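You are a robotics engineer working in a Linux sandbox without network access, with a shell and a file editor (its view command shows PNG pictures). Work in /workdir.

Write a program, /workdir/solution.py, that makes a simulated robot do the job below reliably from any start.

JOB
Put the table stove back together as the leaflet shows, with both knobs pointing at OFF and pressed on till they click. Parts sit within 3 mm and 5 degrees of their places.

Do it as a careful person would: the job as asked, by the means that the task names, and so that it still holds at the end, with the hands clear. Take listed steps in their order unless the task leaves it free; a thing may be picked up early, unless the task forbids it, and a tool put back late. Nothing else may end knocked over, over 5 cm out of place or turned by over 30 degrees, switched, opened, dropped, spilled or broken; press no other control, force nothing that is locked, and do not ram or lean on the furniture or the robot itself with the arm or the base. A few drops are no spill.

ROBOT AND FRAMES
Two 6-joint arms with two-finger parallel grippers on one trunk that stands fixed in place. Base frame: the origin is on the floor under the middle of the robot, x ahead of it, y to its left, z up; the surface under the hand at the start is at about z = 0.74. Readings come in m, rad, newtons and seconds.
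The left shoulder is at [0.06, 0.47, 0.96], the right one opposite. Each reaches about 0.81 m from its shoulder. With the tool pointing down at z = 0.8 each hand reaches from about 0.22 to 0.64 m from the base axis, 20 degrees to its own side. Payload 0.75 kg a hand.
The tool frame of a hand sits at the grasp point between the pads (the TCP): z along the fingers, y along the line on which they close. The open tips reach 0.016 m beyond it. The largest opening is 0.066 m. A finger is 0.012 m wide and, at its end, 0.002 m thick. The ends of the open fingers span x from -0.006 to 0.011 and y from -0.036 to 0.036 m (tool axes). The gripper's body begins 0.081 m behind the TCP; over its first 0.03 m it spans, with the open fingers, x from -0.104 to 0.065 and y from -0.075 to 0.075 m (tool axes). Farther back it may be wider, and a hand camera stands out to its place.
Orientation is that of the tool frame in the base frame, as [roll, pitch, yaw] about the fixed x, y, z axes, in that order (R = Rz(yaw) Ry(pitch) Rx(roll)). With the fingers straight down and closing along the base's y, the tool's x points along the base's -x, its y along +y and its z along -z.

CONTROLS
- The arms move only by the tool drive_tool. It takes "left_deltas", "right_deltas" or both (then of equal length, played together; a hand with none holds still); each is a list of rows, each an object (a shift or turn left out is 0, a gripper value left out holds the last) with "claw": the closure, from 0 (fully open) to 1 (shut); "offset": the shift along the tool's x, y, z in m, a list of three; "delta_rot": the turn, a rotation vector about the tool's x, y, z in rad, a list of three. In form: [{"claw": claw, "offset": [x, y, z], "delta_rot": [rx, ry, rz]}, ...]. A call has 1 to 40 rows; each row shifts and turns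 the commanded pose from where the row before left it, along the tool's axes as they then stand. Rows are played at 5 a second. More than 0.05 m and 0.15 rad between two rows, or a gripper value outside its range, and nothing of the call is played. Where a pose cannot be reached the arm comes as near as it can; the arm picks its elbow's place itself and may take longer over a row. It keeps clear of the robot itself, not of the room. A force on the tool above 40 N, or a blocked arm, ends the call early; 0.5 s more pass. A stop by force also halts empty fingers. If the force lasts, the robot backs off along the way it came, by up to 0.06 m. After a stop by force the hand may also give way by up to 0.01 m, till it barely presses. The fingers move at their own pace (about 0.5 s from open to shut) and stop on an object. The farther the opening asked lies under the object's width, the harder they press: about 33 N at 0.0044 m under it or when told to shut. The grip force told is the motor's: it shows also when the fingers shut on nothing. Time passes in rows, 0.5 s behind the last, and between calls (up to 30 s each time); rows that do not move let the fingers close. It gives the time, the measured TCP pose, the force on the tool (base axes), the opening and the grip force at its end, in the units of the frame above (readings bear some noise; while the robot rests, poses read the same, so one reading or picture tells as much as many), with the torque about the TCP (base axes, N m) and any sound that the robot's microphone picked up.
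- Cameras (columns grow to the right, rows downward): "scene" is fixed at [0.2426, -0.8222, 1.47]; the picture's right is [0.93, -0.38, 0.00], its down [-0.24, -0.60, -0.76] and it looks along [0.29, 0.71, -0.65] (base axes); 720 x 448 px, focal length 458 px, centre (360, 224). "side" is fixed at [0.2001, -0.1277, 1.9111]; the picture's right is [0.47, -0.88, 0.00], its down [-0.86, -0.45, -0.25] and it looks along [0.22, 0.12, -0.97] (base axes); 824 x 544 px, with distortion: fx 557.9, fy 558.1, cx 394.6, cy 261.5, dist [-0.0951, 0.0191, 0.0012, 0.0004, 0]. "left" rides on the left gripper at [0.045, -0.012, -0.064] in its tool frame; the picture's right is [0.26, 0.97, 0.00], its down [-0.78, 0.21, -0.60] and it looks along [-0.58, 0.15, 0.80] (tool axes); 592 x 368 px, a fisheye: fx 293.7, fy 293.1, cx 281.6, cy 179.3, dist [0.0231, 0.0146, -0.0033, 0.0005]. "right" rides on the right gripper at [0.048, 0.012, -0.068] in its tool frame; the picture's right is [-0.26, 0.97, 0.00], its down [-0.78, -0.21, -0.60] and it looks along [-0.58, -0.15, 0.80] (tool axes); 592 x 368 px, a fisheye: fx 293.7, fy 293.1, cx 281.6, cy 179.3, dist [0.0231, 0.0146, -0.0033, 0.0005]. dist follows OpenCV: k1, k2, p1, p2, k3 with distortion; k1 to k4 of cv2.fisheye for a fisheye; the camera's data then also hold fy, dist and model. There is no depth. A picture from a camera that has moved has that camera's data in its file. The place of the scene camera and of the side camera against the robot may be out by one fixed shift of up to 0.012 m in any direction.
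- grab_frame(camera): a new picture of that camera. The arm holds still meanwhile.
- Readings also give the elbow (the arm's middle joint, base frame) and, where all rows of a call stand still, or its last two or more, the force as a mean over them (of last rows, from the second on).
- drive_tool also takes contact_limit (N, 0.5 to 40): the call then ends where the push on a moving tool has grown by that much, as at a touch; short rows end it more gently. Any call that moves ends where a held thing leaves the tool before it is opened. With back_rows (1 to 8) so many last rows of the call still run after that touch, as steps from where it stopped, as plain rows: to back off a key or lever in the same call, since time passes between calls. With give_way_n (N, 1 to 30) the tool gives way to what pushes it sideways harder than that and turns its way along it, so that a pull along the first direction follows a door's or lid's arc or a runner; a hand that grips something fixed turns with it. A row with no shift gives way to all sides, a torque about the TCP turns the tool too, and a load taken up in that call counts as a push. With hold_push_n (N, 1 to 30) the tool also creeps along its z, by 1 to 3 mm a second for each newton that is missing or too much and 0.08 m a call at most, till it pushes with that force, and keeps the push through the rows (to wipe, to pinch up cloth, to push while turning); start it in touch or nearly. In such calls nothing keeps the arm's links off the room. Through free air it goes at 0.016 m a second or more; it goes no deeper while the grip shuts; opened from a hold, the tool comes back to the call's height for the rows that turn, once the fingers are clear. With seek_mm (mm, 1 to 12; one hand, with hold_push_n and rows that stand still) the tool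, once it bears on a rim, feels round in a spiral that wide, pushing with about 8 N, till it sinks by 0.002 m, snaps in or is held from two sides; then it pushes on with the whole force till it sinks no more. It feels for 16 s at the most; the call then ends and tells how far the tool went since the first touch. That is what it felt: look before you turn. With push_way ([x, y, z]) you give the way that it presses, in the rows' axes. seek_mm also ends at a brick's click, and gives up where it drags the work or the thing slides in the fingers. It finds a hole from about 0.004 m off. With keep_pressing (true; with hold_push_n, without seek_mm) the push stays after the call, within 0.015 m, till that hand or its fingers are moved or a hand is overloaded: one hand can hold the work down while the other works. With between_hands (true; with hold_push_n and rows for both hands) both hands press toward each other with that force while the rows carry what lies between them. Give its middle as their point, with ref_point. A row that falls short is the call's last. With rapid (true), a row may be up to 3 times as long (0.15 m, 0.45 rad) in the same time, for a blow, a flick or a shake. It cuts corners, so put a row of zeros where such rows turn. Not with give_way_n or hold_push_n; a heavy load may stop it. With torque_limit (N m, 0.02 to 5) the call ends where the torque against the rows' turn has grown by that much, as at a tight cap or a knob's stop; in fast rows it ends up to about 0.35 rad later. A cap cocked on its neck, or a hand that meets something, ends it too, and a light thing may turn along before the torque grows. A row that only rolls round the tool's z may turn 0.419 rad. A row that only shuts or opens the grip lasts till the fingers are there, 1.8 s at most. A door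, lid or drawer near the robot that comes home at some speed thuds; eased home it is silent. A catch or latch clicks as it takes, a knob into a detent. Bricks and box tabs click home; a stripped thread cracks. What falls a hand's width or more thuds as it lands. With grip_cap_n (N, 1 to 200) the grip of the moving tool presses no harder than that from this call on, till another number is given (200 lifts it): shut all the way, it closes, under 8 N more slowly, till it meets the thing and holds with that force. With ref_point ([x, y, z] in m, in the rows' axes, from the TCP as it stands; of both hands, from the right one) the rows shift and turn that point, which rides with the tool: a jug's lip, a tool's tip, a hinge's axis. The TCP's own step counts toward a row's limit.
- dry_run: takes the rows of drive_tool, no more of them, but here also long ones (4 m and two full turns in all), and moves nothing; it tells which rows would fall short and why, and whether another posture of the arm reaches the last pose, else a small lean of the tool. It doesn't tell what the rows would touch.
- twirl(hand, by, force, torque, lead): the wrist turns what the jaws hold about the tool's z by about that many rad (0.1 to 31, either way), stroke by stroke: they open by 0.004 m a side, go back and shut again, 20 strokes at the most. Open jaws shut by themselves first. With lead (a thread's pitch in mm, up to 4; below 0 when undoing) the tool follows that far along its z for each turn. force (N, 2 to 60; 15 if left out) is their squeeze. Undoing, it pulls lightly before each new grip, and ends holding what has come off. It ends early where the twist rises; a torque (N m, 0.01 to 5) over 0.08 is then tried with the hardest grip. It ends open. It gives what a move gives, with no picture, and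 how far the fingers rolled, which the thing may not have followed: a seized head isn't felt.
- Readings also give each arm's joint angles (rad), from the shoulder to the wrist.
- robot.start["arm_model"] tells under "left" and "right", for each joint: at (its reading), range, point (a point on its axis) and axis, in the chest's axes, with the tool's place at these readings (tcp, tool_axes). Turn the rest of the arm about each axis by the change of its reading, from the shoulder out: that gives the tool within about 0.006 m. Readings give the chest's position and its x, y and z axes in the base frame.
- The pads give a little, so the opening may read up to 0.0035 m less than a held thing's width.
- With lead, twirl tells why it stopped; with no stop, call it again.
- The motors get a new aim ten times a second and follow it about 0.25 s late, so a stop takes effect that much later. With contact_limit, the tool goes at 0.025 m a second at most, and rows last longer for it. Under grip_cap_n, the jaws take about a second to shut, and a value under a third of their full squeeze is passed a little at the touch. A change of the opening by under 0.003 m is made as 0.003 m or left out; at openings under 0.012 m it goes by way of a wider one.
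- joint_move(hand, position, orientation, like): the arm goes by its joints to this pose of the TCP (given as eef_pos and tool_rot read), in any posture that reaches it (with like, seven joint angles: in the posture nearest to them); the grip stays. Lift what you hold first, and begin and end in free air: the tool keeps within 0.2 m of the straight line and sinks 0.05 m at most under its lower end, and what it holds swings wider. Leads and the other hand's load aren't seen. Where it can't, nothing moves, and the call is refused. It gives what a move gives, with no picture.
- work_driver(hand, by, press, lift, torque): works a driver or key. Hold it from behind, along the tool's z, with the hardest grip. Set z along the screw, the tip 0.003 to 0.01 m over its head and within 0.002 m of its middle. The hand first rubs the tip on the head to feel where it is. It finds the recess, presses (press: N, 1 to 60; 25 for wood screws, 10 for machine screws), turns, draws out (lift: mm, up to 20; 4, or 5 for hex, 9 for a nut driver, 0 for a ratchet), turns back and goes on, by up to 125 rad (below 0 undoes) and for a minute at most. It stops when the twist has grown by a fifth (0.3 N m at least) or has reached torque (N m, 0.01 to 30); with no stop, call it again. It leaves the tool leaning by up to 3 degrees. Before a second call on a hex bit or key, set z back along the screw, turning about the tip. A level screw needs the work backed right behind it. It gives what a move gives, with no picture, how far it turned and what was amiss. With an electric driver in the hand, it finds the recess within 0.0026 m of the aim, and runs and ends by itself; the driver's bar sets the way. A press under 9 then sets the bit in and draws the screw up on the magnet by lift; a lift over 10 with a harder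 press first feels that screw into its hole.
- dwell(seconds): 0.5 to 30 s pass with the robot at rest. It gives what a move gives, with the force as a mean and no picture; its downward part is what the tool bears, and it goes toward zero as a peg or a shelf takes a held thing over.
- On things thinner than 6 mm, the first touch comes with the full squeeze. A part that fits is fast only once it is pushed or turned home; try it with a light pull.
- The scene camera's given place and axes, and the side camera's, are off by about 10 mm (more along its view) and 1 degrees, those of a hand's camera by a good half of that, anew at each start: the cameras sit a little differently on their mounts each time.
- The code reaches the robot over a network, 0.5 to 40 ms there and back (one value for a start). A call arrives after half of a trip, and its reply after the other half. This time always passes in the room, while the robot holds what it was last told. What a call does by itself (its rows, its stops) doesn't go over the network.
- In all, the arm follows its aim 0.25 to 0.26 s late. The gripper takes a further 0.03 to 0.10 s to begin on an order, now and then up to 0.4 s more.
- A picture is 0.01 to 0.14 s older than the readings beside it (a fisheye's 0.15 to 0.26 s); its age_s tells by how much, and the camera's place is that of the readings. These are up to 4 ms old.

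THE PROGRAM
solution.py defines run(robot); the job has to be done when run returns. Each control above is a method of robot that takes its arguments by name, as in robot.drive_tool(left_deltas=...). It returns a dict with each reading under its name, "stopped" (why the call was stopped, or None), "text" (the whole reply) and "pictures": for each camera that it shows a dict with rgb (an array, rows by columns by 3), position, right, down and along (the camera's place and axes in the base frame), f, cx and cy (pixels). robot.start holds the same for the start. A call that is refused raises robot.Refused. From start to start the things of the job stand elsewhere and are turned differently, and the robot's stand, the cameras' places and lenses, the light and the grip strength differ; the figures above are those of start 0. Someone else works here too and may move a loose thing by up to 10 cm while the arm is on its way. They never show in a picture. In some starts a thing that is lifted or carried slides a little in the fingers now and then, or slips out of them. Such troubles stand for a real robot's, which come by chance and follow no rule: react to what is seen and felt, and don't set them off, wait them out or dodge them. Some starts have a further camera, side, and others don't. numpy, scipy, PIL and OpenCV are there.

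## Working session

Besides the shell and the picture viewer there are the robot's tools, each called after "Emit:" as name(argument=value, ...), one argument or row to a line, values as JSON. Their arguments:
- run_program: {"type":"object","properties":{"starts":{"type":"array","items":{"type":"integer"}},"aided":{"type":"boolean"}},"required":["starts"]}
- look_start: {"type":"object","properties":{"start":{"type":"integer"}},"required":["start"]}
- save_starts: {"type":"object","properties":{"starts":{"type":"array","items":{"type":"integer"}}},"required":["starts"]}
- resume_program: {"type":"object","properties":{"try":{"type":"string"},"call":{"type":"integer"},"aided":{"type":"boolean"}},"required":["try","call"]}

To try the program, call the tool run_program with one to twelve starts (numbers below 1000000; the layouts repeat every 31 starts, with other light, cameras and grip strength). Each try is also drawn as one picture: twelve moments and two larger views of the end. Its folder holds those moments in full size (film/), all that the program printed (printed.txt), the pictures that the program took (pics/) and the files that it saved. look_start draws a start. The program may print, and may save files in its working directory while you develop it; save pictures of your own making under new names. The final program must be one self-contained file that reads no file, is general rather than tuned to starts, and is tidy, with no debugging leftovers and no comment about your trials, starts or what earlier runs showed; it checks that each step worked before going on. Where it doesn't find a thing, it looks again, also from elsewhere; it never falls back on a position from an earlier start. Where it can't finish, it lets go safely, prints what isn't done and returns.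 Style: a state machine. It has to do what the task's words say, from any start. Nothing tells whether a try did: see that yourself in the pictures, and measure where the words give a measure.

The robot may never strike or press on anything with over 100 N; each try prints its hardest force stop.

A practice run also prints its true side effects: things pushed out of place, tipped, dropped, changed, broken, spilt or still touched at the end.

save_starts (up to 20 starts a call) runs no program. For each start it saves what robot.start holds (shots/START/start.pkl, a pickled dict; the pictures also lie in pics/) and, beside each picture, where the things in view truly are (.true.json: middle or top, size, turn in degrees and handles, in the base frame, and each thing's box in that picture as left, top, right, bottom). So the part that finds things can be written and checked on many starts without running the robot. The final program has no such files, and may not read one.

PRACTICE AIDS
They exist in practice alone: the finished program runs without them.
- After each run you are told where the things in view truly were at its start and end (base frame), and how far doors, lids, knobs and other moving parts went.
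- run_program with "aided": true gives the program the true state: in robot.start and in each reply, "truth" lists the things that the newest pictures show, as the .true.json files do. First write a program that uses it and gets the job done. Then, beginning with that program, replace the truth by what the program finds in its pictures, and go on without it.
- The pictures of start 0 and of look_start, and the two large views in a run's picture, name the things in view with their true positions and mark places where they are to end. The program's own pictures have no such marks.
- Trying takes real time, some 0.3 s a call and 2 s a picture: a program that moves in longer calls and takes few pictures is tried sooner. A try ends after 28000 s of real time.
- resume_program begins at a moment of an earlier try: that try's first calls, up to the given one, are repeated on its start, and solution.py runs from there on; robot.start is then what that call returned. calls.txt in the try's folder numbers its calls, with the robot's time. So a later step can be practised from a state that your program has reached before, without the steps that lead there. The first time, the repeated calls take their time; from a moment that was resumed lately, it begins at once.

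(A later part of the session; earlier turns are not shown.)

```bash
cd /workdir/dev; cat p8_job.py
```

```text
# ---------------------------------------------------------------------------
# The job, as a state machine: each state is a method that returns the next
# ---------------------------------------------------------------------------

# Looks: the aim in the stove's frame (mm) on the left side, heading and lean (degrees), distance (mm)
CALIBRATION_LOOKS = [(-60, 60, -20, 0, 300), (-45, 80, -60, 20, 240), (-35, 80, 5, 30, 220), (-20, 110, -95, 25, 320),
                     (-110, 60, -10, 15, 340)]
SURVEY_LOOKS = [(-195, 50, -30, 5, 250), (-200, 170, 10, 0, 250), (-200, 290, -10, 0, 270), (-140, 420, 0, 0, 320),
                (70, 420, 0, 10, 310)]
STOVE_LOOKS = [(10, 120, -30, 15, 230), (-80, 45, -30, 15, 210)]
SLACK = np.array([0.9, 0.9, 1.5, 25, 25, 30]) * 0.001
NO_LOAD = np.zeros((0, 3))
FIRM_TOUCH = 15
MOST_TRIES, MOST_TROUBLES = 8, 40


class Hindered(Exception):
    """A move could not be made."""


class Job:
    def __init__(self, robot):
        self.robot, self.room = robot, Room()
        self.arms = [Arm(robot, name) for name in SHOULDERS]
        self.part = self.plan = self.arm = None
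        self.held = self.taken_at = self.target = None
        self.stove_doubted = self.stove_checked = False
        self.troubles = self.inspections = 0

    def run(self):
        state = self.calibrate
        while state:
            note(state.__name__, self.part)  #dbg
            try:
                state = state()
            except (Hindered, self.robot.Refused) as trouble:
                print(f'{self.part or "looking"}: {trouble}')
                note('  TROUBLE', trouble)  #dbg
                self.troubles += 1
                if state == self.finish:
                    return
                if self.troubles > MOST_TROUBLES:
                    state = self.finish
                else:
                    state = self.let_down if state == self.put_back else self.recover

    # -- Moving and looking

    def travel(self, arm, target):
        """Takes a hand to the target through free air, with the other hand at its home."""
        other = self.arms[1 - self.arms.index(arm)]
        if target is not arm.home and norm(other.tool[:3, 3] - other.home[:3, 3]) > 0.03:
            self.travel(other, other.home)
        holding = arm is self.arm and self.held is not None
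        route = self.room.route(arm, target, apply(inverse(self.held), self.part.kind.hull) if holding else NO_LOAD)
        if route is None:
            raise Hindered('no clear way')
        for joints in route:
            if abs(joints - arm.joints).max() > 0.04 and not arm.sweep(joints):
                raise Hindered(arm.reply['stopped'])
        self.glide(arm, target)

    @staticmethod
    def glide(arm, target, pace=0.012):
        if not arm.glide(target, pace):
            raise Hindered(arm.reply['stopped'] or 'out of reach')

    def look_at(self, arm, aim, heading, lean, distance):
        """A view of a point, or None where the arm cannot get one."""
        tool = self.room.gaze(arm, aim, heading, lean, distance)
        if tool is None:
            return None
        self.travel(arm, tool)
        return arm.look()

    def look_round(self, arm, looks, height):
        side = 1 if arm.name == 'left' else -1
        for x, y, heading, lean, distance in looks:
            aim = apply(self.room.stove, [x * MM, side * y * MM, height - STOVE_Z])
            view = self.look_at(arm, aim, side * heading * DEG, lean * DEG, distance * MM)
            if view:
                yield view

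    def nearest_arm(self, point):
        return min(self.arms, key=lambda arm: norm(point - SHOULDERS[arm.name]))

    def stove_shape(self):
        return stove_shape([part.side for part in self.room.parts if part.kind is BOWL and part.seated])

    def covers(self):
        return [(part.kind.shape, part.place) for part in self.room.parts if part.seated and part.kind is not BOWL]

    def offset_in(self, view, near):
        """By how much the view shows the stove, near a point, away from where it is known to be."""
        stove = self.room.stove
        view.covers += self.covers()
        found = fit([view], self.stove_shape(), stove, 0.0013, 0.004)
        offset = apply(found.place @ inverse(stove), near) - near
        note(f'  stove q{found.quality:.2f}/{found.met}', offset * 1000); keep(view, None, found.place, 'stove')  #dbg
        self.stove_doubted = found.quality < 0.6 or norm(offset) > 0.003
        return offset if found.quality > 0.55 else np.zeros(3)

    def adopt(self, fits, wanted):
        """Gives the best of the fits (kind, fit) to those of the wanted parts that have no place yet."""
        for kind, found in sorted(fits, key=lambda pair: -pair[1].score):
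            part = next((part for part in wanted if part.kind is kind and part.place is None), None)
            if part is None:
                continue
            failed_there = sum(norm(found.place[:3, 3] - spot) < 0.02 for spot, _ in part.failures)
            if found.score < 0.53 + 0.06 * failed_there - 0.015 * part.tries:
                continue
            rivals = [other for other in self.room.parts if overlap(kind, found.place, other)]
            if all(not other.seated and other not in wanted and other.score < found.score + 0.03 for other in rivals):
                for other in rivals:
                    other.place = None
                part.place, part.score = found.place, found.score
                note_fit(self, part, found, 'adopt')  #dbg
        for left, right in zip(self.room.parts[::2], self.room.parts[1::2]):
            if left.kind is right.kind and not left.seated and not right.seated:
                aside = [0 if part.place is None else apply(inverse(self.room.stove), part.place[:3, 3])[1]
                         for part in (left, right)]
                if aside[0] < aside[1]:
                    left.place, right.place, left.score, right.score = right.place, left.place, right.score, left.score

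    def holds(self):
        low, high = self.part.kind.widths
        return low < self.arm.opening < high

    def look_at_load(self):
        """Measures how the part sits in the fingers, and gives the view."""
        kind, view, tool = self.part.kind, self.arm.look(), self.arm.tool
        if not self.holds():
            raise Hindered('it slipped out')
        found = fit_in_hand(view, kind, tool, self.held)
        note(f'  load w {self.arm.opening*1000:.1f} {self.arm.squeeze:.0f}N q{found.quality:.2f}/{found.met}', difference(inverse(self.held) @ pose(kind.middle), inverse(tool) @ found.place @ pose(kind.middle))[:5] * 1000, true_of(self, view, kind, found.place)); keep(view, kind, found.place, 'load')  #dbg
        if found.quality > 0.5:
            self.held = inverse(found.place) @ tool
        view.covers = [(kind.shape, tool @ inverse(self.held))]
        return view

    def lift_height(self):
        """How far the part has to rise from where it lay to be free of what stands beside it."""
        hull = apply(shifted(self.taken_at, 0.035 * UP) @ inverse(self.held), self.part.kind.hull)
        return 0.095 if self.part.kind is BOWL or self.room.gaps(hull, self.part) < 0.008 else 0.035

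    # -- States

    def calibrate(self):
        """Finds the stove, and from pictures of it how far arms and cameras are from their readings."""
        shape, seen = stove_shape(), []

        def sight(arm, view, reach, turn):
            found = search_stove(view, shape, self.room.stove, reach, turn)
            note('  stove', arm.name, f'{found.quality:.2f}/{found.met}', quiet=True)  #dbg
            if found.quality > 0.6 and found.met > 60:
                seen.append((arm, view.joints, inverse(view.camera) @ found.place, found.information))
                self.room.stove = calibrate(self.arms, seen, found.place if len(seen) == 1 else self.room.stove)

        views = {arm: [arm.view_of(self.robot.start)] for arm in self.arms}
        for arm in self.arms:
            arm.find_mount(views[arm])
            sight(arm, views[arm][0], 0.2, 15 * DEG)
        for arm in self.arms:
            for k, look in enumerate(CALIBRATION_LOOKS):
                arm.grip(0.033 if k in (0, 2) else FULL_OPENING)
                for view in self.look_round(arm, [look], STOVE_Z if seen else STOVE_Z + 0.08):
                    views[arm].append(view)
                    if k in (0, 4):
                        arm.find_mount(views[arm])
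                    sight(arm, view, *((0.05, 7 * DEG) if seen else (0.2, 15 * DEG)))
        if min(sum(sighting[0] is arm for sighting in seen) for arm in self.arms) < 2:
            print('the stove was not found')
            return self.finish
        self.room.stove_known = True
        return self.survey

    def survey(self):
        """Finds the loose parts."""
        views = [view for arm in reversed(self.arms) for view in self.look_round(arm, SURVEY_LOOKS, BOARD_Z)]
        stove, parts = self.room.stove, self.room.parts
        kinds = list({part.kind: None for part in parts})
        self.adopt([(kind, found) for kind in kinds for found in sightings(views, kind, stove)], parts)
        return self.choose

    def check_stove(self):
        """Finds the stove anew with a free hand's camera, in case it has been moved."""
        holding, shape, old = self.held is not None, self.stove_shape(), self.room.stove
        arm = next(arm for arm in self.arms if (arm is self.arm) != holding)
        arm.grip(FULL_OPENING)
        views = list(self.look_round(arm, CALIBRATION_LOOKS[2:], STOVE_Z))
        for view in views:
            view.covers = self.covers()
        guesses = [old] + [search_stove(view, shape, old, 0.11, 15 * DEG).place for view in views]
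        stove = level_stove(views, shape, guesses)
        note('  stove now', difference(old, stove) * 1000)  #dbg
        self.stove_doubted, self.stove_checked = False, True
        if abs(apply(inverse(old) @ stove, STOVE_CORNERS) - STOVE_CORNERS).max() > 0.0035:
            self.room.move_stove(stove)
            self.plan.goal = stove @ inverse(old) @ self.plan.goal
            if not holding:
                self.part.place, self.part.seated = None, False
        return self.carry if holding else self.choose

    def choose(self):
        """Takes up the first step of the leaflet that is not done."""
        self.part = next((part for part in self.room.parts if not (part.seated and part.centred)), None)
        if self.part is None:
            return self.inspect if self.inspections < 3 else self.finish
        self.part.tries += 1
        if self.part.seated:
            self.part.centred = self.part.tries > MOST_TRIES
            return self.check_bowl
        if self.part.tries > MOST_TRIES:
            return self.finish
        return self.find if self.part.place is None else self.approach

    def find(self):
        """Looks for the part: first where it was last seen, then all over the table."""
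        part, stove = self.part, self.room.stove
        own = next(arm for arm in self.arms if arm.name == part.side)

        def looks():
            if part.last_seen is not None:
                arm = self.nearest_arm(part.last_seen)
                arm.grip(FULL_OPENING)
                spot = ground(stove, part.last_seen)
                x, y, _ = spot - SHOULDERS[arm.name]
                for turn in (-35, 35):
                    yield self.look_at(arm, spot, math.atan2(y, x) + turn * DEG, 10 * DEG, 0.25)
            for arm in sorted(self.arms, key=lambda arm: arm is not own):
                arm.grip(FULL_OPENING)
                yield from self.look_round(arm, SURVEY_LOOKS, BOARD_Z)
                yield from self.look_round(arm, STOVE_LOOKS, STOVE_Z)

        views = []
        for view in filter(None, looks()):
            views.append(view)
            if len(views) >= 2:
                fits = sightings(views[-2:], part.kind, stove)
                fits.append(best_fit(views[-2:], part.kind.shape, [part.seat(stove)], 0.006, 0.002, (-0.002, 0.002)))
                if len(views) == 2 and part.last_seen is not None and part.kind.family in ('bowl', 'cap', 'support'):
                    fits.append(leaning_fit(views, part.kind, stove, part.last_seen))
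                if part.kind.family == 'cap':
                    fits.append(fit_in_bowl(views[-2:], part.kind, stove))
                self.adopt([(part.kind, found) for found in fits], [part])
                if part.place is not None:
                    part.judge(stove)
                    return self.choose if part.seated else self.approach
        return self.choose

    def approach(self):
        """Brings a hand before the part and looks at it from there, till plan and picture agree."""
        part, stove, near = self.part, self.room.stove, None
        if part.kind is BOWL and norm((part.place - part.seat(stove))[:3, 3]) < 0.025:
            return self.slide_bowl
        for _ in range(4):
            self.plan = plan = self.room.plan(self.arms, part, near)
            if plan is None:
                note('  NO PLAN')  #dbg
                break
            arm, tool, part.last_seen = plan.arm, plan.start @ plan.take, apply(part.place, part.kind.middle)
            note(f'  plan {arm.name} cost {plan.cost:.2f} lean {tilt_of(-tool)/DEG:.0f}>{tilt_of(-plan.goal@plan.give)/DEG:.0f} final {plan.final}')  #dbg
            if near is not None and arm is self.arm and (abs(difference(near, tool)) < [0.02] * 3 + [0.3] * 3).all():
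                return self.take
            self.arm, near = arm, tool
            arm.grip(part.kind.opening)
            before, top = tool @ pose([0, 0, -0.035]), apply(part.place, part.kind.hull)[:, 2].max()
            self.travel(arm, shifted(before, max(top + 0.038 - before[2, 3], 0.012) * UP))
            view = arm.look()
            view.covers = self.covers()
            fits = [closer_fit([view], part.kind, stove, part.place)]
            if part.kind.family == 'cap' and over_well(stove, part.last_seen):
                fits.append(fit_in_bowl([view], part.kind, stove))
            found = side_up(view, part.kind, max(fits, key=lambda found: found.score))
            note_fit(self, part, found, 'pre')  #dbg
            if not convinces(view, part.kind, found):
                part.failures.append((part.place[:3, 3], tool))
                break
            part.place = found.place
        part.place = None
        return self.choose

    def take(self):
        """Closes the fingers on the part and lifts it; a small one gently held, as a hard grip could shoot it away."""
        part, plan, arm = self.part, self.plan, self.arm
        tool = plan.start @ plan.take
        part.failures.append((part.place[:3, 3], tool))
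        self.glide(arm, tool @ BACK)
        arm.settle(tool @ BACK, PAD, 1.4 * SLACK, 4)
        self.glide(arm, tool, 0.005)
        if norm(arm.miss(tool, PAD, arm.joints)[:3]) > 0.008:
            raise Hindered('the fingers met something')
        arm.settle(tool, PAD, 1.3 * SLACK, 5)
        miss = arm.miss(tool, PAD, arm.joints)[:3] * 1000  #dbg
        arm.grip(0)
        note(f'  closed {arm.opening*1000:.1f} {arm.squeeze:.0f}', miss)  #dbg
        if not self.holds():
            raise Hindered('the grip missed')
        part.failures.pop()
        step = difference(plan.take @ pose(PAD), inverse(plan.start) @ arm.tool @ pose(PAD))
        as_met = nudged(plan.hold @ pose(PAD), step * [1, 0, 1, 0, 1, 0]) @ pose(-PAD)
        self.held = plan.hold if part.kind is BOWL else as_met
        self.taken_at, self.stove_checked, arm.sounds = arm.tool, False, ''
        if part.kind is KNOB and part.sits(self.room.stove):
            return self.press
        way_out, part.place, part.clicked = self.room.way_out(part), None, False
        if part.kind not in (BOWL, SUPPORT):
            arm.grip(0, GENTLE_SQUEEZE)
        self.glide(arm, shifted(arm.tool, way_out), 0.003)
        self.glide(arm, shifted(arm.tool, self.lift_height() * UP), 0.008)
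        self.look_at_load()
        return self.carry

    def carry(self):
        """Carries the part to above its goal, and measures part and goal in one picture."""
        kind, plan, arm = self.part.kind, self.plan, self.arm
        tool = plan.goal @ (plan.give if kind is BOWL else self.held)
        lowest = apply(tool @ inverse(self.held), kind.hull)[:, 2].min()
        self.travel(arm, shifted(tool, (plan.mouth + 0.018 - lowest) * UP))
        arm.grip(0)
        self.target = shifted(plan.goal, self.offset_in(self.look_at_load(), plan.goal[:3, 3]))
        if self.stove_doubted and not self.stove_checked:
            return self.check_stove
        return self.lay_bowl if kind is BOWL else self.set_down

    def lay_bowl(self):
        """Lands the far edge of the hanging bowl behind the well, and lowers the near edge."""
        arm = self.arm
        tool = self.target @ self.plan.give
        hanging, pads = tool @ inverse(self.held), apply(tool, PAD)
        level = pose(pads, swing(hanging[:3, 2], UP)) @ pose(-pads) @ hanging
        onward = unit((level[:3, 3] - pads) * [1, 1, 0])
        far, goal = BOWL.radius * onward - BOWL.seat * UP, self.target[:3, 3] - 0.002 * onward
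        landing = shifted(tool, goal + far - apply(hanging @ inverse(level), level[:3, 3] + far))
        ending = shifted(tool, goal - level[:3, 3] + 0.018 * UP)
        self.glide(arm, shifted(landing, 0.008 * UP), 0.008)
        arm.settle(shifted(landing, 0.008 * UP), PAD, 2 * SLACK, 3)
        self.glide(arm, landing, 0.004)
        self.glide(arm, ending, 0.005)
        arm.settle(ending, PAD, 2 * SLACK, 2)
        note('  end miss', arm.miss(ending, PAD, arm.joints)[:3] * 1000, f'w {arm.opening*1000:.1f}', 'far', self.room.stove[:3, :3].T @ onward)  #dbg
        self.part.place, self.held = self.target, None
        o = f'  release F {arm.force}'  #dbg
        arm.grip(0.026)
        o += f' {arm.force}'  #dbg
        self.glide(arm, shifted(arm.tool, 0.002 * UP - 0.014 * onward), 0.003)
        note(o, arm.force)  #dbg
        return self.withdraw

    def set_down(self):
        """Lowers the part to its goal; where it stands on a rim, feels for the hole."""
        kind, plan, arm = self.part.kind, self.plan, self.arm
        tool, foot = self.target @ self.held, inverse(self.held)[:3, 3]
        over = shifted(tool, (plan.mouth + 0.003 - plan.goal[2, 3]) * UP)
        self.glide(arm, over, 0.005)
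        arm.settle(over, foot, SLACK)
        o = f'  down {arm.miss(over, foot, arm.joints)[:3]*1000}'  #dbg

        def height():
            return -arm.miss(tool, foot, arm.joints)[2]

        stalls = 0
        while height() > 0.0025 and stalls < 2:
            before = height()
            self.glide(arm, shifted(tool, max(before - 0.005, 0.0005) * UP), 0.002)
            stalls = stalls + (2 if arm.force[2] > FIRM_TOUCH else 1) if before - height() < 0.001 else 0
            m = arm.miss(tool, foot, arm.joints) * -1000; o += f' ({m[0]:.1f},{m[1]:.1f},{m[2]:.1f})F{arm.force[2]:.0f}'  #dbg
        note(o)  #dbg
        standing = 0.008 if kind is KNOB else 0.0045
        if height() > standing and plan.final and kind is not SUPPORT:
            arm.seek(8)
            note('  sought', arm.miss(tool, foot, arm.joints)[:3] * -1000, arm.force)  #dbg
        if not self.holds():
            raise Hindered('it slipped out')
        if height() > standing:
            return self.lift_off
        if kind is KNOB and plan.final:
            return self.press
        if arm.force[2] < FIRM_TOUCH:
            arm.settle(shifted(tool, (max(height(), 0) + 0.0005) * UP), foot, SLACK * [1, 1, 1.3, 1, 1, 1], 6)
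        note('  rest', arm.miss(tool, foot, arm.joints)[:3] * -1000)  #dbg
        return self.let_go

    def press(self):
        """Presses the knob on till it clicks."""
        arm, part, strain = self.arm, self.part, 0
        while True:
            part.clicked |= 'snap' in arm.sounds or 'click' in arm.sounds
            if part.clicked or strain > 0.045 or arm.force[2] > 31:
                break
            before = arm.tool
            self.glide(arm, shifted(before, -0.004 * UP), 0.003)
            strain += max(0.004 - (before[2, 3] - arm.tool[2, 3]), 0.001)
        note('  press', arm.force, f'{strain * 1000:.0f}', part.clicked)  #dbg
        self.glide(arm, shifted(arm.tool, strain * UP), 0.004)
        return self.let_go if part.clicked else self.lift_off

    def lift_off(self):
        """Lifts a part that has not gone home, to aim it anew or, now and then, to take it anew."""
        self.glide(self.arm, shifted(self.arm.tool, 0.018 * UP), 0.004)
        self.part.tries += 1
        return self.carry if self.part.tries % 4 else self.put_back

    def let_go(self):
        self.part.place, self.held = self.arm.tool @ inverse(self.held), None
        self.arm.grip(self.part.kind.opening)
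        return self.withdraw

    def withdraw(self):
        """Draws the hand back, and sees whether the part sits in its place."""
        part, stove, arm = self.part, self.room.stove, self.arm
        part.last_seen = part.place[:3, 3]
        self.glide(arm, shifted(arm.tool @ pose([0, 0, -0.012]), 0.008 * UP), 0.004)
        self.glide(arm, shifted(arm.tool @ pose([0, 0, -0.025]), 0.012 * UP), 0.008)
        arm.grip(FULL_OPENING)
        view = arm.look()
        guesses = [part.place, pose(part.seat(stove)[:3, 3], self.plan.goal[:3, :3])][:1 + self.plan.final]
        found = best_fit([view], part.kind.shape, guesses, 0.006, 0.0015, (-0.002, 0.002), 0.003, 0.05)
        found = side_up(view, part.kind, found)
        trusted = convinces(view, part.kind, found)
        view.covers = [(part.kind.shape, found.place)] * (part.kind is not BOWL)
        part.seated = part.kind is BOWL
        found.place = shifted(found.place, -self.offset_in(view, part.last_seen))
        note_after(self, view, found)  #dbg
        part.place, part.score = found.place if trusted else None, found.score
        part.judge(stove)
        if part.kind is BOWL and not part.seated:
            part.place = None
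        return self.check_stove if self.stove_doubted else self.choose

    def slide_bowl(self):
        """Presses on the raised side of a bowl that is wedged in its well, and slides it home."""
        part, seat = self.part, self.part.seat(self.room.stove)
        self.arm = arm = self.nearest_arm(seat[:3, 3])
        flange = 0.070 * unit((part.place - seat)[:3, 3] * [1, 1, 0]) + BOWL.height * UP
        end = seat[:3, 3] + flange
        tools = pokes(arm, end)
        tool = tools[self.room.hand_cost(arm, tools, part).argmin()]
        start = shifted(tool, part.place[:3, 3] + swing(UP, part.place[:3, 2]) @ flange - end)
        note('  slide', (part.place - seat)[:3, 3] * 1000, (start - tool)[:3, 3] * 1000, f'lean {tilt_of(-tool)/DEG:.0f}')  #dbg
        arm.grip(0)
        self.travel(arm, shifted(start, 0.03 * UP))
        self.glide(arm, shifted(start, 0.004 * UP), 0.006)
        arm.settle(shifted(start, 0.004 * UP), PAD, 2 * SLACK, 3)
        self.glide(arm, shifted(start, -0.005 * UP), 0.002)
        note('  slid', arm.miss(start, PAD, arm.joints)[:3] * -1000, arm.force)  #dbg
        self.glide(arm, shifted(tool, -0.002 * UP), 0.002)
        note('  slid', arm.miss(tool, PAD, arm.joints)[:3] * -1000, arm.force)  #dbg
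        self.glide(arm, shifted(arm.tool, 0.03 * UP), 0.006)
        part.place, part.last_seen = None, end - flange
        return self.choose

    def check_bowl(self):
        """The bowl has play in its well: sees whether it has to be pushed to the middle."""
        part, stove = self.part, self.room.stove
        jet = part.seat(stove)[:3, 3] - BOWL.seat * UP
        self.arm = arm = self.nearest_arm(jet)
        arm.grip(FULL_OPENING)
        x, y, _ = jet - SHOULDERS[arm.name]
        views = (self.look_at(arm, jet, math.atan2(y, x) + turn * DEG, 20 * DEG, 0.17) for turn in (0, 35, -35))
        offsets = (bowl_offset(view, part, stove) for view in views if view)
        offset = next((offset for offset in offsets if offset is not None), None)
        if offset is not None and norm(offset) > 0.0015 and len(part.pushes) < MOST_TRIES:
            push = self.room.push(arm, part, offset)
            if push:
                part.pushes.append(push)
                return self.push_bowl
        if offset is None or norm(offset) > 0.003:
            print(f'the {part} may lie off the middle of its well')
        part.centred = True
        return self.choose

    def push_bowl(self):
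        """Pushes the bowl from inside with the shut fingers: farther after a short push, less after a long one."""
        part, arm = self.part, self.arm
        seat, (way, tool) = part.seat(self.room.stove), part.pushes[-1]
        aim = 0.0008 * sum(first @ second for (first, _), (second, _) in zip(part.pushes, part.pushes[1:])) - 0.0009
        arm.grip(0)
        self.travel(arm, shifted(tool, 0.03 * UP - 0.012 * way))
        self.glide(arm, shifted(tool, -0.012 * way), 0.008)
        arm.settle(shifted(tool, -0.009 * way), PAD, 2 * SLACK, 3)
        o = f'  pushing {aim * 1000:.1f}'  #dbg
        for step in range(8):
            short = aim - driven_to(arm.tool, seat, way)
            o += f' {driven_to(arm.tool, seat, way) * 1000:.1f}'  #dbg
            if short < 0.0011:
                break
            self.glide(arm, shifted(tool, (aim - 0.35 * min(short, 0.009) + 0.0004 * step) * way), 0.002)
        note(o, arm.miss(tool, PAD, arm.joints)[:3] * -1000)  #dbg
        self.glide(arm, shifted(tool, -0.012 * way), 0.005)
        self.glide(arm, shifted(tool, 0.03 * UP - 0.012 * way), 0.008)
        return self.check_bowl

    def recover(self):
        """After a hindered move or a lost grip: frees the hand, and has the part looked for anew."""
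        if self.held is not None and self.holds():
            return self.put_back
        if self.held is not None:
            self.part.last_seen, self.held = apply(self.arm.tool, PAD), None
        for arm in self.arms:
            if arm.tool[2, 3] < 0.9:
                if self.part and arm.opening > 0.0005:
                    arm.grip(max(arm.opening, self.part.kind.opening))
                arm.glide(shifted(arm.tool @ pose([0, 0, -0.02]), 0.03 * UP), 0.008)
        if self.part is None:
            return self.survey if self.room.stove_known else self.calibrate
        if not self.part.seated:
            self.part.place = None
        return self.choose

    def put_back(self):
        """Takes the part back to where it came from."""
        self.glide(self.arm, shifted(self.arm.tool, 0.02 * UP), 0.005)
        self.travel(self.arm, shifted(self.taken_at, self.lift_height() * UP))
        return self.let_down

    def let_down(self):
        """Lowers the part till it is borne, and opens the fingers."""
        arm = self.arm
        for _ in range(60):
            before = arm.tool
            if not arm.glide(shifted(before, -0.006 * UP), 0.004) or arm.force[2] > 9 or before[2, 3] < TABLE_Z + 0.02:
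                break
        self.part.last_seen, self.held = apply(arm.tool, PAD), None
        return self.recover

    def inspect(self):
        """Looks the stove over, and has whatever is no longer in its place done again."""
        self.inspections += 1
        for arm in self.arms:
            arm.grip(FULL_OPENING)
            views = list(self.look_round(arm, STOVE_LOOKS, STOVE_Z))
            for part in self.room.parts[4:]:
                shown = seeing(views, part.kind, part.place) if part.side == arm.name else []
                if shown:
                    found = best_fit(shown, part.kind.shape, [part.place], 0.004, 0.002, shift=0.003, turn=0.04)
                    note_fit(self, part, found, 'inspect')  #dbg
                    part.place = found.place if found.score > 0.25 else None
                    if not part.sits(self.room.stove, 0.006):
                        part.seated, part.place = False, None
        return self.finish if all(part.seated for part in self.room.parts) else self.choose

    def finish(self):
        """Tells what is not done, lets go, and takes the hands away."""
        for part in self.room.parts:
            if not part.seated:
                print(f'not done: the {part} is not in its place')
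        if self.held is not None:
            self.let_down()
            self.recover()
        for arm in self.arms:
            self.travel(arm, arm.home)


def run(robot):
    Job(robot).run()
```

```bash
cd /workdir/dev; cat p5_arm.py; cat mk.sh n.sh
```

```text
# ---------------------------------------------------------------------------
# The arms
# ---------------------------------------------------------------------------

SHOULDERS = {'left': np.array([0.06, 0.47, 0.96]), 'right': np.array([0.06, -0.47, 0.96])}
UPPER_ARM, FOREARM, HAND = np.array([0.06, 0.0, 0.3]), 0.3, 0.1997
FULL_OPENING, FULL_SQUEEZE, GENTLE_SQUEEZE = 0.066, 200, 11
JOINT_LOW = np.array([-2.9, -1.7, 0.3, -2.9, 0.12, -2.9])
JOINT_HIGH = np.array([2.9, 1.21, 2.7, 2.9, 2.1, 2.9])
# Friction: the idle way of a joint's command when it reverses, and the least jump that the joint makes.
JOINT_PLAY = np.array([9, 21, 9, 1, 0, 6]) * 0.001
JOINT_JUMP = np.array([2.5, 4, 6, 7, 7, 9]) * 0.001
# Joint zeros, shift and tilt of the arm's foot, shift and turn of the hand: how far each may be out.
ERROR_SIZES = np.array([0.025, 0.02, 0.02, 0.05, 0.04, 0.05] + [0.006] * 3 + [0.007] * 2 + [0.001] * 3 + [0.003] * 3)


def forward(joints):
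    """The tool's pose, from the shoulder."""
    upper = rot_z(joints[0]) @ rot_y(joints[1])
    lower = upper @ rot_y(joints[2])
    axes = lower @ rot_z(joints[3]) @ rot_y(joints[4]) @ rot_z(joints[5])
    return pose(upper @ UPPER_ARM + FOREARM * lower[:, 2] + HAND * axes[:, 2], axes)


def backward(frames):
    """The joint angles for tool poses, from the shoulder. Out of reach, the elbow is straight."""
    axes = frames[..., :3, :3]
    x, y, z = np.moveaxis(frames[..., :3, 3] - HAND * axes[..., 2], -1, 0)
    upper, crook = norm(UPPER_ARM), math.atan2(UPPER_ARM[0], UPPER_ARM[2])
    bend = np.arccos(np.clip((x * x + y * y + z * z - upper ** 2 - FOREARM ** 2) / (2 * upper * FOREARM), -1, 1))
    rise = np.arctan2(np.hypot(x, y), z) - np.arctan2(FOREARM * np.sin(bend), upper + FOREARM * np.cos(bend))
    turn, pitch = np.arctan2(y, x), rise + bend
    along = np.stack([np.cos(turn) * np.sin(pitch), np.sin(turn) * np.sin(pitch), np.cos(pitch)], -1)
    across = np.stack([-np.sin(turn), np.cos(turn), 0 * turn], -1)
    wrist = np.stack([np.cross(across, along), across, along], -2) @ axes
    return np.stack([turn, rise - crook, bend + crook, np.arctan2(wrist[..., 1, 2], wrist[..., 0, 2]),
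                     np.arccos(np.clip(wrist[..., 2, 2], -1, 1)), np.arctan2(wrist[..., 2, 1], -wrist[..., 2, 0])], -1)


class Arm:
    """One arm. Its readings are corrected by the fitted errors, and its commands lead by the joints' friction."""

    def __init__(self, robot, name):
        self.robot, self.name, self.sounds = robot, name, ''
        self.set_errors(np.zeros(len(ERROR_SIZES)))
        self.read(robot.start)
        self.command = self.joints.copy()
        self.ways = np.zeros(6)
        self.home = pose([0.3, SHOULDERS[name][1], 1.03], tool_axes(0))
        camera = View(robot.start['pictures'][name], self.opening).camera
        self.told_mount = self.mount = inverse(forward(self.joints)) @ shifted(camera, -SHOULDERS[name])

    def set_errors(self, errors):
        self.errors = errors
        self.foot = pose(SHOULDERS[self.name] + errors[6:9], rot([*errors[9:11], 0]))
        self.hand = nudged(np.eye(4), errors[11:])

    def tool_at(self, joints):
        return self.foot @ forward(joints + self.errors[:6]) @ self.hand

    def joints_for(self, tools):
        return backward(inverse(self.foot) @ tools @ inverse(self.hand)) - self.errors[:6]

    def freedom(self, tools):
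        """How far the joints stay from their limits, from a straight elbow and from a straight wrist."""
        joints = self.joints_for(tools)
        return np.minimum(joints - JOINT_LOW - np.maximum(-self.errors[:6], 0), JOINT_HIGH - joints).min(-1)

    def wrist(self, tool):
        """The wrist's place, from the shoulder."""
        return apply(tool, [0, 0, -HAND]) - self.foot[:3, 3]

    def drawn_in(self, tool, reach):
        """The tool pose, shifted level till the wrist is within that reach of the shoulder."""
        x, y, z = self.wrist(tool)
        share = math.sqrt(max(reach ** 2 - z ** 2, 0)) / math.hypot(x, y)
        return shifted(tool, min(share - 1, 0) * np.array([x, y, 0]))

    @property
    def tool(self):
        return self.tool_at(self.joints)

    def read(self, reply):
        axes = Rotation.from_euler('xyz', reply[self.name + '_tool_rot']).as_matrix()
        self.joints = backward(pose(np.array(reply[self.name + '_eef_pos']) - SHOULDERS[self.name], axes))
        self.opening = reply[self.name + '_grip_width']
        self.squeeze = reply[self.name + '_gripper_force']  #dbg
        self.force = np.array(reply[self.name + '_contact_force'])
        self.reply, self.sounds = reply, self.sounds + str(reply.get('heard') or '')

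    def drive(self, rows, **options):
        self.read(self.robot.drive_tool(**{self.name + '_deltas': rows}, **options))
        if self.reply['stopped']:
            self.command, self.ways = self.joints.copy(), np.zeros(6)
        return not self.reply['stopped']

    def follow(self, path):
        """Passes through the joint angles of the path, one a row. Tells whether the arm went unhindered."""
        expected, rows = self.joints.copy(), []
        for joints in path:
            moves = abs(joints - expected) > 0.6 * JOINT_JUMP
            ways = np.where(moves, np.sign(joints - expected), self.ways)
            command = self.command + moves * (joints - expected) + (ways - self.ways) * JOINT_PLAY / 2
            command = np.clip(command, JOINT_LOW - 0.07, JOINT_HIGH + 0.01)
            step = difference(forward(self.command), forward(command))
            pieces = int(max(norm(step[:3]) / 0.049, norm(step[3:]) / 0.149)) + 1
            rows += [{'offset': (rot(-step[3:] * k / pieces) @ step[:3] / pieces).tolist(),
                      'delta_rot': (step[3:] / pieces).tolist()} for k in range(pieces)]
            self.command, self.ways, expected = command, ways, np.where(moves, joints, expected)
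        rows.append({'offset': [0, 0, 0]})
        return all(self.drive(rows[first:first + 40]) for first in range(0, len(rows), 40))

    def sweep(self, joints):
        """Goes to the joint angles by the joints, with a soft start and a soft end."""
        start = self.joints
        tools = [forward(start + share * (joints - start)) for share in np.linspace(0, 1, 9)]
        steps = np.array([difference(a, b) for a, b in zip(tools, tools[1:])])
        count = 2 + int(8 * max(np.linalg.norm(steps[:, :3], axis=1).max() / 0.028,
                                np.linalg.norm(steps[:, 3:], axis=1).max() / 0.09, abs(joints - start).max() / 0.8))
        shares = (1 - np.cos(np.linspace(0, math.pi, count + 1)[1:])) / 2
        return self.follow(start + shares[:, None] * (joints - start))

    def glide(self, target, pace):
        """Goes to the pose in a straight line."""
        start = self.tool
        step = difference(start, target)
        count = 1 + int(max(norm(step[:3]), norm(step[3:]) * 0.2) / pace)
        tools = np.array([blend(start, target, (k + 1) / count) for k in range(count)])
        return self.freedom(tools).min() > -0.07 and self.follow(self.joints_for(tools))

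    def miss(self, target, point, joints):
        """How far a point of the tool lies from its target, and how far the tool is turned from it."""
        tool = self.tool_at(joints)
        return np.concatenate([apply(target, point) - apply(tool, point), rotvec(target[:3, :3] @ tool[:3, :3].T)])

    def settle(self, target, point, slack, tries=10):
        """Corrects the pose in free air, by the joints whose jumps suit best, till it is within the slack."""
        for _ in range(tries):
            miss = self.miss(target, point, self.joints) / slack
            if norm(miss) < 1:
                return True
            beside = np.stack([self.miss(target, point, self.joints + 1e-4 * e) / slack for e in np.eye(6)], 1)
            gains = (miss[:, None] - beside) / 1e-4
            scatter = ((gains * JOINT_JUMP * 0.4) ** 2).sum(0)
            best, choice = miss @ miss, None
            for used in np.array(list(itertools.product((0, 1), repeat=6))[1:], bool):
                turns, active = np.zeros(6), gains[:, used]
                turns[used] = np.linalg.solve(active.T @ active + 100 * np.eye(used.sum()), active.T @ miss)
                turns = np.sign(turns) * np.clip(abs(turns), JOINT_JUMP, 0.05)
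                left = norm(miss - gains @ turns) ** 2 + scatter[used].sum()
                if left < best:
                    best, choice = left, turns
            if choice is None or not self.follow(self.joints + np.array([[0.6], [1]]) * choice):
                break
        return norm(self.miss(target, point, self.joints) / slack) < 2

    def seek(self, force):
        """Presses straight down, feeling round for the hole."""
        down = -self.tool[2, :3]
        self.drive([{'offset': [0, 0, 0]}] * 3, hold_push_n=force, seek_mm=4, push_way=down.tolist())
        self.command, self.ways = self.joints.copy(), np.zeros(6)

    def grip(self, opening, squeeze=FULL_SQUEEZE):
        return self.drive([{'claw': min(max(1 - opening / FULL_OPENING, 0.0), 1.0)}], grip_cap_n=squeeze)

    def look(self):
        """A picture of the hand's camera, taken at rest."""
        self.read(self.robot.dwell(seconds=0.5))
        return self.view_of(self.robot.grab_frame(camera=self.name))

    def view_of(self, reply):
        view = View(reply['pictures'][self.name], self.opening)
        view.joints = backward(shifted(view.camera, -SHOULDERS[self.name]) @ inverse(self.told_mount))
        self.place_camera(view)
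        return view

    def place_camera(self, view):
        view.camera = self.tool_at(view.joints) @ self.mount
        view.mask_fingers(self.mount)

    def find_mount(self, views):
        """Fits the camera's place on the hand to the fingers in the views."""
        for view in views:
            view.camera, view.clear = np.eye(4), view.field
        told = inverse(self.told_mount)
        places = grid(told, span(0.012, 0.0015), span(0.012, 0.0015), span(0.02, 0.002))
        scores = sum(view.scan(Fingers.outline(view, told), places, 2) for view in views[:3])
        starts = peaks(places, scores, 4, 0.003)
        fits = [fit(views, Fingers, place, 0.006, 0.007, (6, 4, 3, 2, 2), told) for place in starts]
        best = max(fits, key=lambda found: found.met, default=Fit(told))
        self.mount = inverse(best.place)
        for view in views:
            self.place_camera(view)
        return best.quality > 0.6
#!/bin/bash
# mk.sh dev | final [extra files]
cd /workdir/dev; M="p1_geom.py p2_shape.py p3_view.py p4_things.py p5_arm.py p6_room.py p7_find.py p8_job.py"
if [ "$1" = final ]; then cat p0_head.py $M | grep -v '#dbg$' > ../solution.py; else shift; cat $M hooks.py "$@" > ../solution.py; fi
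python -m py_compile ../solution.py
#!/bin/bash
# n.sh run [pattern]
for r in /workdir/runs/$1; do echo "== $r"; grep -v -E '   stove (left|right)|^ *[0-9]+ p[0-9-]+ (choose|approach|carry|let_go|withdraw|set_down|lay_bowl|press|survey|calibrate) |adopt' $r/notes.txt | awk '!(/  plan / && prev==$4$5$6){print} /  plan /{prev=$4$5$6}' | sed -E 's/^ *[0-9]+ //; s/ +/ /g; s/\[ /[/g; s/ \]/]/g' | grep -E "${2:-.}"; done
```

```bash
cd /workdir; ls runs | tail -40; sed -n 565,625p runs/062_start188/calls.txt | cut -c1-220
```

```text
059_start160
059_start161
059_start162
059_start163
059_start164
059_start165
059_start166
059_start167
059_start168
059_start169
059_start170
059_start171
060_start165
060_start169
061_start172
061_start173
061_start174
061_start175
061_start176
061_start177
061_start178
061_start179
061_start180
061_start181
061_start182
061_start183
062_start184
062_start185
062_start186
062_start187
062_start188
062_start189
062_start190
062_start191
062_start192
062_start193
062_start194
062_start195
063_start187
063_start188
565 872.8 s drive_tool
566 874.0 s drive_tool
567 875.7 s drive_tool
568 876.6 s drive_tool
569 877.9 s drive_tool
570 879.6 s drive_tool
571 881.3 s drive_tool
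572 882.3 s dwell
573 882.4 s grab_frame
574 883.6 s drive_tool
575 885.6 s drive_tool
576 888.7 s drive_tool
577 889.6 s drive_tool
578 890.9 s drive_tool
579 891.9 s dwell
580 891.9 s grab_frame
581 893.3 s drive_tool
582 894.5 s drive_tool
583 895.6 s drive_tool
584 896.9 s drive_tool
585 898.3 s drive_tool
586 899.6 s drive_tool
587 907.3 s drive_tool
588 908.5 s drive_tool
589 909.6 s drive_tool
590 910.7 s drive_tool
591 911.8 s drive_tool
592 913.0 s drive_tool
593 914.1 s drive_tool
594 915.2 s drive_tool
595 916.6 s drive_tool
596 918.1 s drive_tool
597 919.4 s drive_tool
598 921.9 s drive_tool
599 923.4 s drive_tool
600 924.3 s drive_tool
601 925.5 s drive_tool
602 926.6 s drive_tool
603 927.7 s drive_tool
604 928.9 s drive_tool
605 930.0 s drive_tool
606 931.1 s drive_tool
607 932.2 s drive_tool
608 934.0 s drive_tool
609 935.9 s drive_tool
610 936.7 s drive_tool
611 943.5 s drive_tool
612 944.6 s drive_tool
613 945.6 s drive_tool
614 950.9 s drive_tool
615 951.9 s drive_tool
616 952.9 s dwell
617 952.9 s grab_frame
618 957.4 s drive_tool
619 958.3 s drive_tool
620 959.3 s dwell
621 959.3 s grab_frame
622 961.6 s drive_tool
623 966.1 s drive_tool
624 967.1 s drive_tool
625 973.4 s drive_tool
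```

```bash
cd /workdir/dev; cat hooks.py; tail -45 /workdir/runs/063_start188/notes.txt | cut -c1-220; ls /workdir/runs/063_start188
```

```text
import pickle, time
np.set_printoptions(suppress=True, precision=1, linewidth=200)
LOG = dict(lines=[], pics=[], keeps=[]); JOB = []
NAMES = {'small cap': 'small burner cap', 'large cap': 'large burner cap', 'knob': 'stove knob'}
def note(*a, quiet=False):
    t = JOB[0].arms[0].reply['time'] if JOB else 0
    if JOB: t = max(x.reply['time'] for x in JOB[0].arms)
    LOG['lines'].append(f'{t:5.0f} p{len(LOG["pics"])-1} ' + ' '.join(str(x) for x in a))
def keep(view, kind, place, tag):
    LOG['keeps'].append(dict(pic=view.index, kind=getattr(kind, 'name', 'stove'), place=place, tag=tag, camera=view.camera))
def note_fit(job, part, found, tag):
    c = apply(inverse(job.room.stove) @ found.place, part.kind.middle) * 1000
    o = f'  {tag} {part} s{found.score:.2f} q{found.quality:.2f}/{found.met} at {c} tilt {tilt_of(found.place)/DEG:.0f}'
    if part.place is not None and tag != 'adopt': o += f' moved {(apply(found.place, part.kind.middle) - apply(part.place, part.kind.middle))*1000}'
    note(o); LOG['keeps'].append(dict(pic=len(LOG['pics'])-1, kind=part.kind.name, place=found.place, tag=tag))
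def true_of(job, view, kind, near):
    T = LOG['pics'][view.index]['truth']
    if not T: return ''
    st = [t for t in T if t['name'] == 'table stove']
    if st: LOG['true_stove'] = pose([*st[0]['centre'][:2], STOVE_Z], rot_z((st[0]['yaw'] + 90) * DEG))
    if 'true_stove' not in LOG: return ''
    S = LOG['true_stove']; c = apply(inverse(job.room.stove) @ near, kind.middle)
    ts = [t for t in T if t['name'] == NAMES.get(kind.name, kind.name)]
    if not ts: return ' TRUE none'
    t = min(ts, key=lambda t: norm(apply(inverse(S), t['centre']) - c))
    return f" TRUE {(apply(inverse(S), t['centre']) - c) * 1000} tilt {t['tilt']} yaw {wrap((t['yaw'] + 90) * DEG - yaw_of(S)) / DEG:.0f} z {(t['foot_top_z'][0] - STOVE_Z) * 1000:.0f}"
def note_after(job, view, found):
    k = job.part.kind; g = job.plan.goal; S = inverse(job.room.stove)
    off = (apply(S @ found.place, k.height * UP) - apply(S @ (job.part.seat(job.room.stove) if job.plan.final else g), k.height * UP)) * 1000
    note(f'  after q{found.quality:.2f}/{found.met} {off} tilt {tilt_of(found.place)/DEG:.1f} yaw {yaw_of(S @ found.place)/DEG:.1f}' + true_of(job, view, k, job.part.seat(job.room.stove) if job.plan.final else g))
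    keep(view, k, found.place, 'after')
_view_of = Arm.view_of
def view_of(self, reply):
    v = _view_of(self, reply); v.index = len(LOG['pics'])
    p = dict(reply['pictures'][self.name]); p['rgb'] = cv2.imencode('.png', p['rgb'])[1]
    LOG['pics'].append(dict(pic=p, arm=self.name, opening=self.opening, camera=v.camera, mount=self.mount, joints=v.joints, stove=JOB[0].room.stove if JOB else None, truth=reply.get('truth')))
    return v
Arm.view_of = view_of
_read = Arm.read
def read(self, reply):
    _read(self, reply)
    if 'left the tool' in str(reply.get('stopped')): note('  SLIP', JOB[0].part, apply(inverse(JOB[0].room.stove) @ self.tool, PAD) * 1000, 'z', self.tool[:3, 2] * 10, f'w {self.opening*1000:.1f}')
    if reply.get('stopped') or reply.get('heard'): note('  !!', self.name, reply.get('stopped'), reply.get('heard'))
Arm.read = read
def run(robot):
    job = Job(robot); JOB.append(job); t0 = time.process_time()
    try:
        job.run()
    finally:
        LOG['stove'] = job.room.stove; LOG['arms'] = {a.name: (a.errors, a.mount, a.told_mount) for a in job.arms}
        LOG['parts'] = [(str(p), p.place, p.seated, p.tries) for p in job.room.parts]
        open('notes.txt', 'w').write('\n'.join(LOG['lines']) + '\n'); pickle.dump(LOG, open('log.pkl', 'wb'))
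        print('tries', [p.tries for p in job.room.parts], f'cpu {time.process_time()-t0:.0f}')
  910 p68   closed 7.9 32 [-0.1  0.2  0.7]
  916 p69   load w 8.3 11N q0.79/59 [ 2.  -0.9 -1.2  1.9  2.6]  TRUE [-0.8  1.5  1.3] tilt 1 yaw -34 z -17
  916 p69 carry left knob
  925 p70   load w 7.8 32N q0.77/58 [-0.9 -0.1  0.6 -1.7  2.1]  TRUE [-0.4  1.3  0.3] tilt 0 yaw 0 z 39
  925 p70   stove q0.93/55 [ 0.5 -0.6  0.5]
  925 p70 set_down left knob
  938 p70   down [ 0.1  0.5 -0.8] (-0.0,0.3,15.4)F-1 (0.8,0.8,11.8)F1 (0.9,0.9,11.7)F9 (1.0,1.0,11.6)F10
  942 p70   !! right stopped in row 3 (right hand): it sank and bears again, or is held from two sides; the commanded pose is now the measured one None
  942 p70   sought [1.6 0.1 0.2] [2.  2.8 1.9]
  942 p70 press left knob
  950 p70   !! right None snap
  950 p70   press [-19.1 -19.6  21.7] 26 True
  952 p70 let_go left knob
  953 p70 withdraw left knob
  959 p71   stove q0.90/54 [ 0.4 -0.9  0.3]
  959 p71   after q0.79/68 [-0.7 -0.   0.1] tilt 2.4 yaw 1.9 TRUE [ 0.8 -0.1 -0. ] tilt 0 yaw 1 z 1
  959 p71 choose left knob
  959 p71 approach right knob
  959 p71   plan right cost 0.22 lean 15>15 final True
  964 p72   pre right knob s0.72 q0.86/72 at [-195.4  -31.7  -46. ] tilt 1 moved [ 0.6 -0.1 -1.1]
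  964 p72   plan right cost 0.22 lean 15>15 final True
  964 p72 take right knob
  970 p72   closed 7.9 32 [-0.4  0.1 -1.1]
  975 p73   load w 8.3 11N q0.79/58 [ 1.  -0.5  0.8 -7.6 -8.6]  TRUE [0.7 0.  0.2] tilt 1 yaw 34 z -17
  975 p73 carry right knob
  982 p74   load w 7.8 32N q0.89/63 [-0.2 -0.3 -0.2 -0.5  6.6]  TRUE [0.9 1.3 0.7] tilt 1 yaw 0 z 35
  982 p74   stove q0.86/24 [ 0.4 -0.1 -0.1]
  982 p74 set_down right knob
  992 p74   down [-0.7  0.3  0.5] (2.0,1.2,16.1)F1 (-0.0,-0.5,11.6)F-0 (0.1,0.2,10.5)F5 (0.2,0.4,1.1)F4
  992 p74 press right knob
  999 p74   !! right None snap
  999 p74   press [-11.7 -11.4  20.6] 22 True
 1001 p74 let_go right knob
 1002 p74 withdraw right knob
 1007 p75   stove q0.87/40 [ 0.6 -0.3 -0. ]
 1007 p75   after q0.85/72 [-0.3 -0.3 -0.2] tilt 0.9 yaw -0.0 TRUE [ 0.8  0.1 -0. ] tilt 0 yaw 0 z 1
 1007 p75 choose right knob
 1007 p75 inspect None
 1025 p77   inspect left small cap s0.54 q0.65/48 at [ 24.  122.7  18.6] tilt 2 moved [-1.4  0.4  0.6]
 1025 p77   inspect left pan support s0.83 q0.87/250 at [ 24.1 123.6  20.4] tilt 0 moved [-0.9  0.5  0.6]
 1025 p77   inspect left knob s0.66 q0.73/97 at [-97.3  33.   15.9] tilt 2 moved [-0.3 -0.3 -0.2]
 1042 p79   inspect right large cap s0.52 q0.63/46 at [  24.1 -123.2   19.4] tilt 2 moved [-1.1  0.1  2. ]
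 1042 p79   inspect right pan support s0.78 q0.82/234 at [  26.5 -123.    20.4] tilt 0 moved [-0.7  0.3  0.4]
 1042 p79   inspect right knob s0.67 q0.75/99 at [-96.9 -33.4  16.3] tilt 1 moved [ 0.  -0.   0.5]
 1042 p79 finish None
calls.txt
film
film.png
log.pkl
notes.txt
pics
printed.txt
solution.py
```

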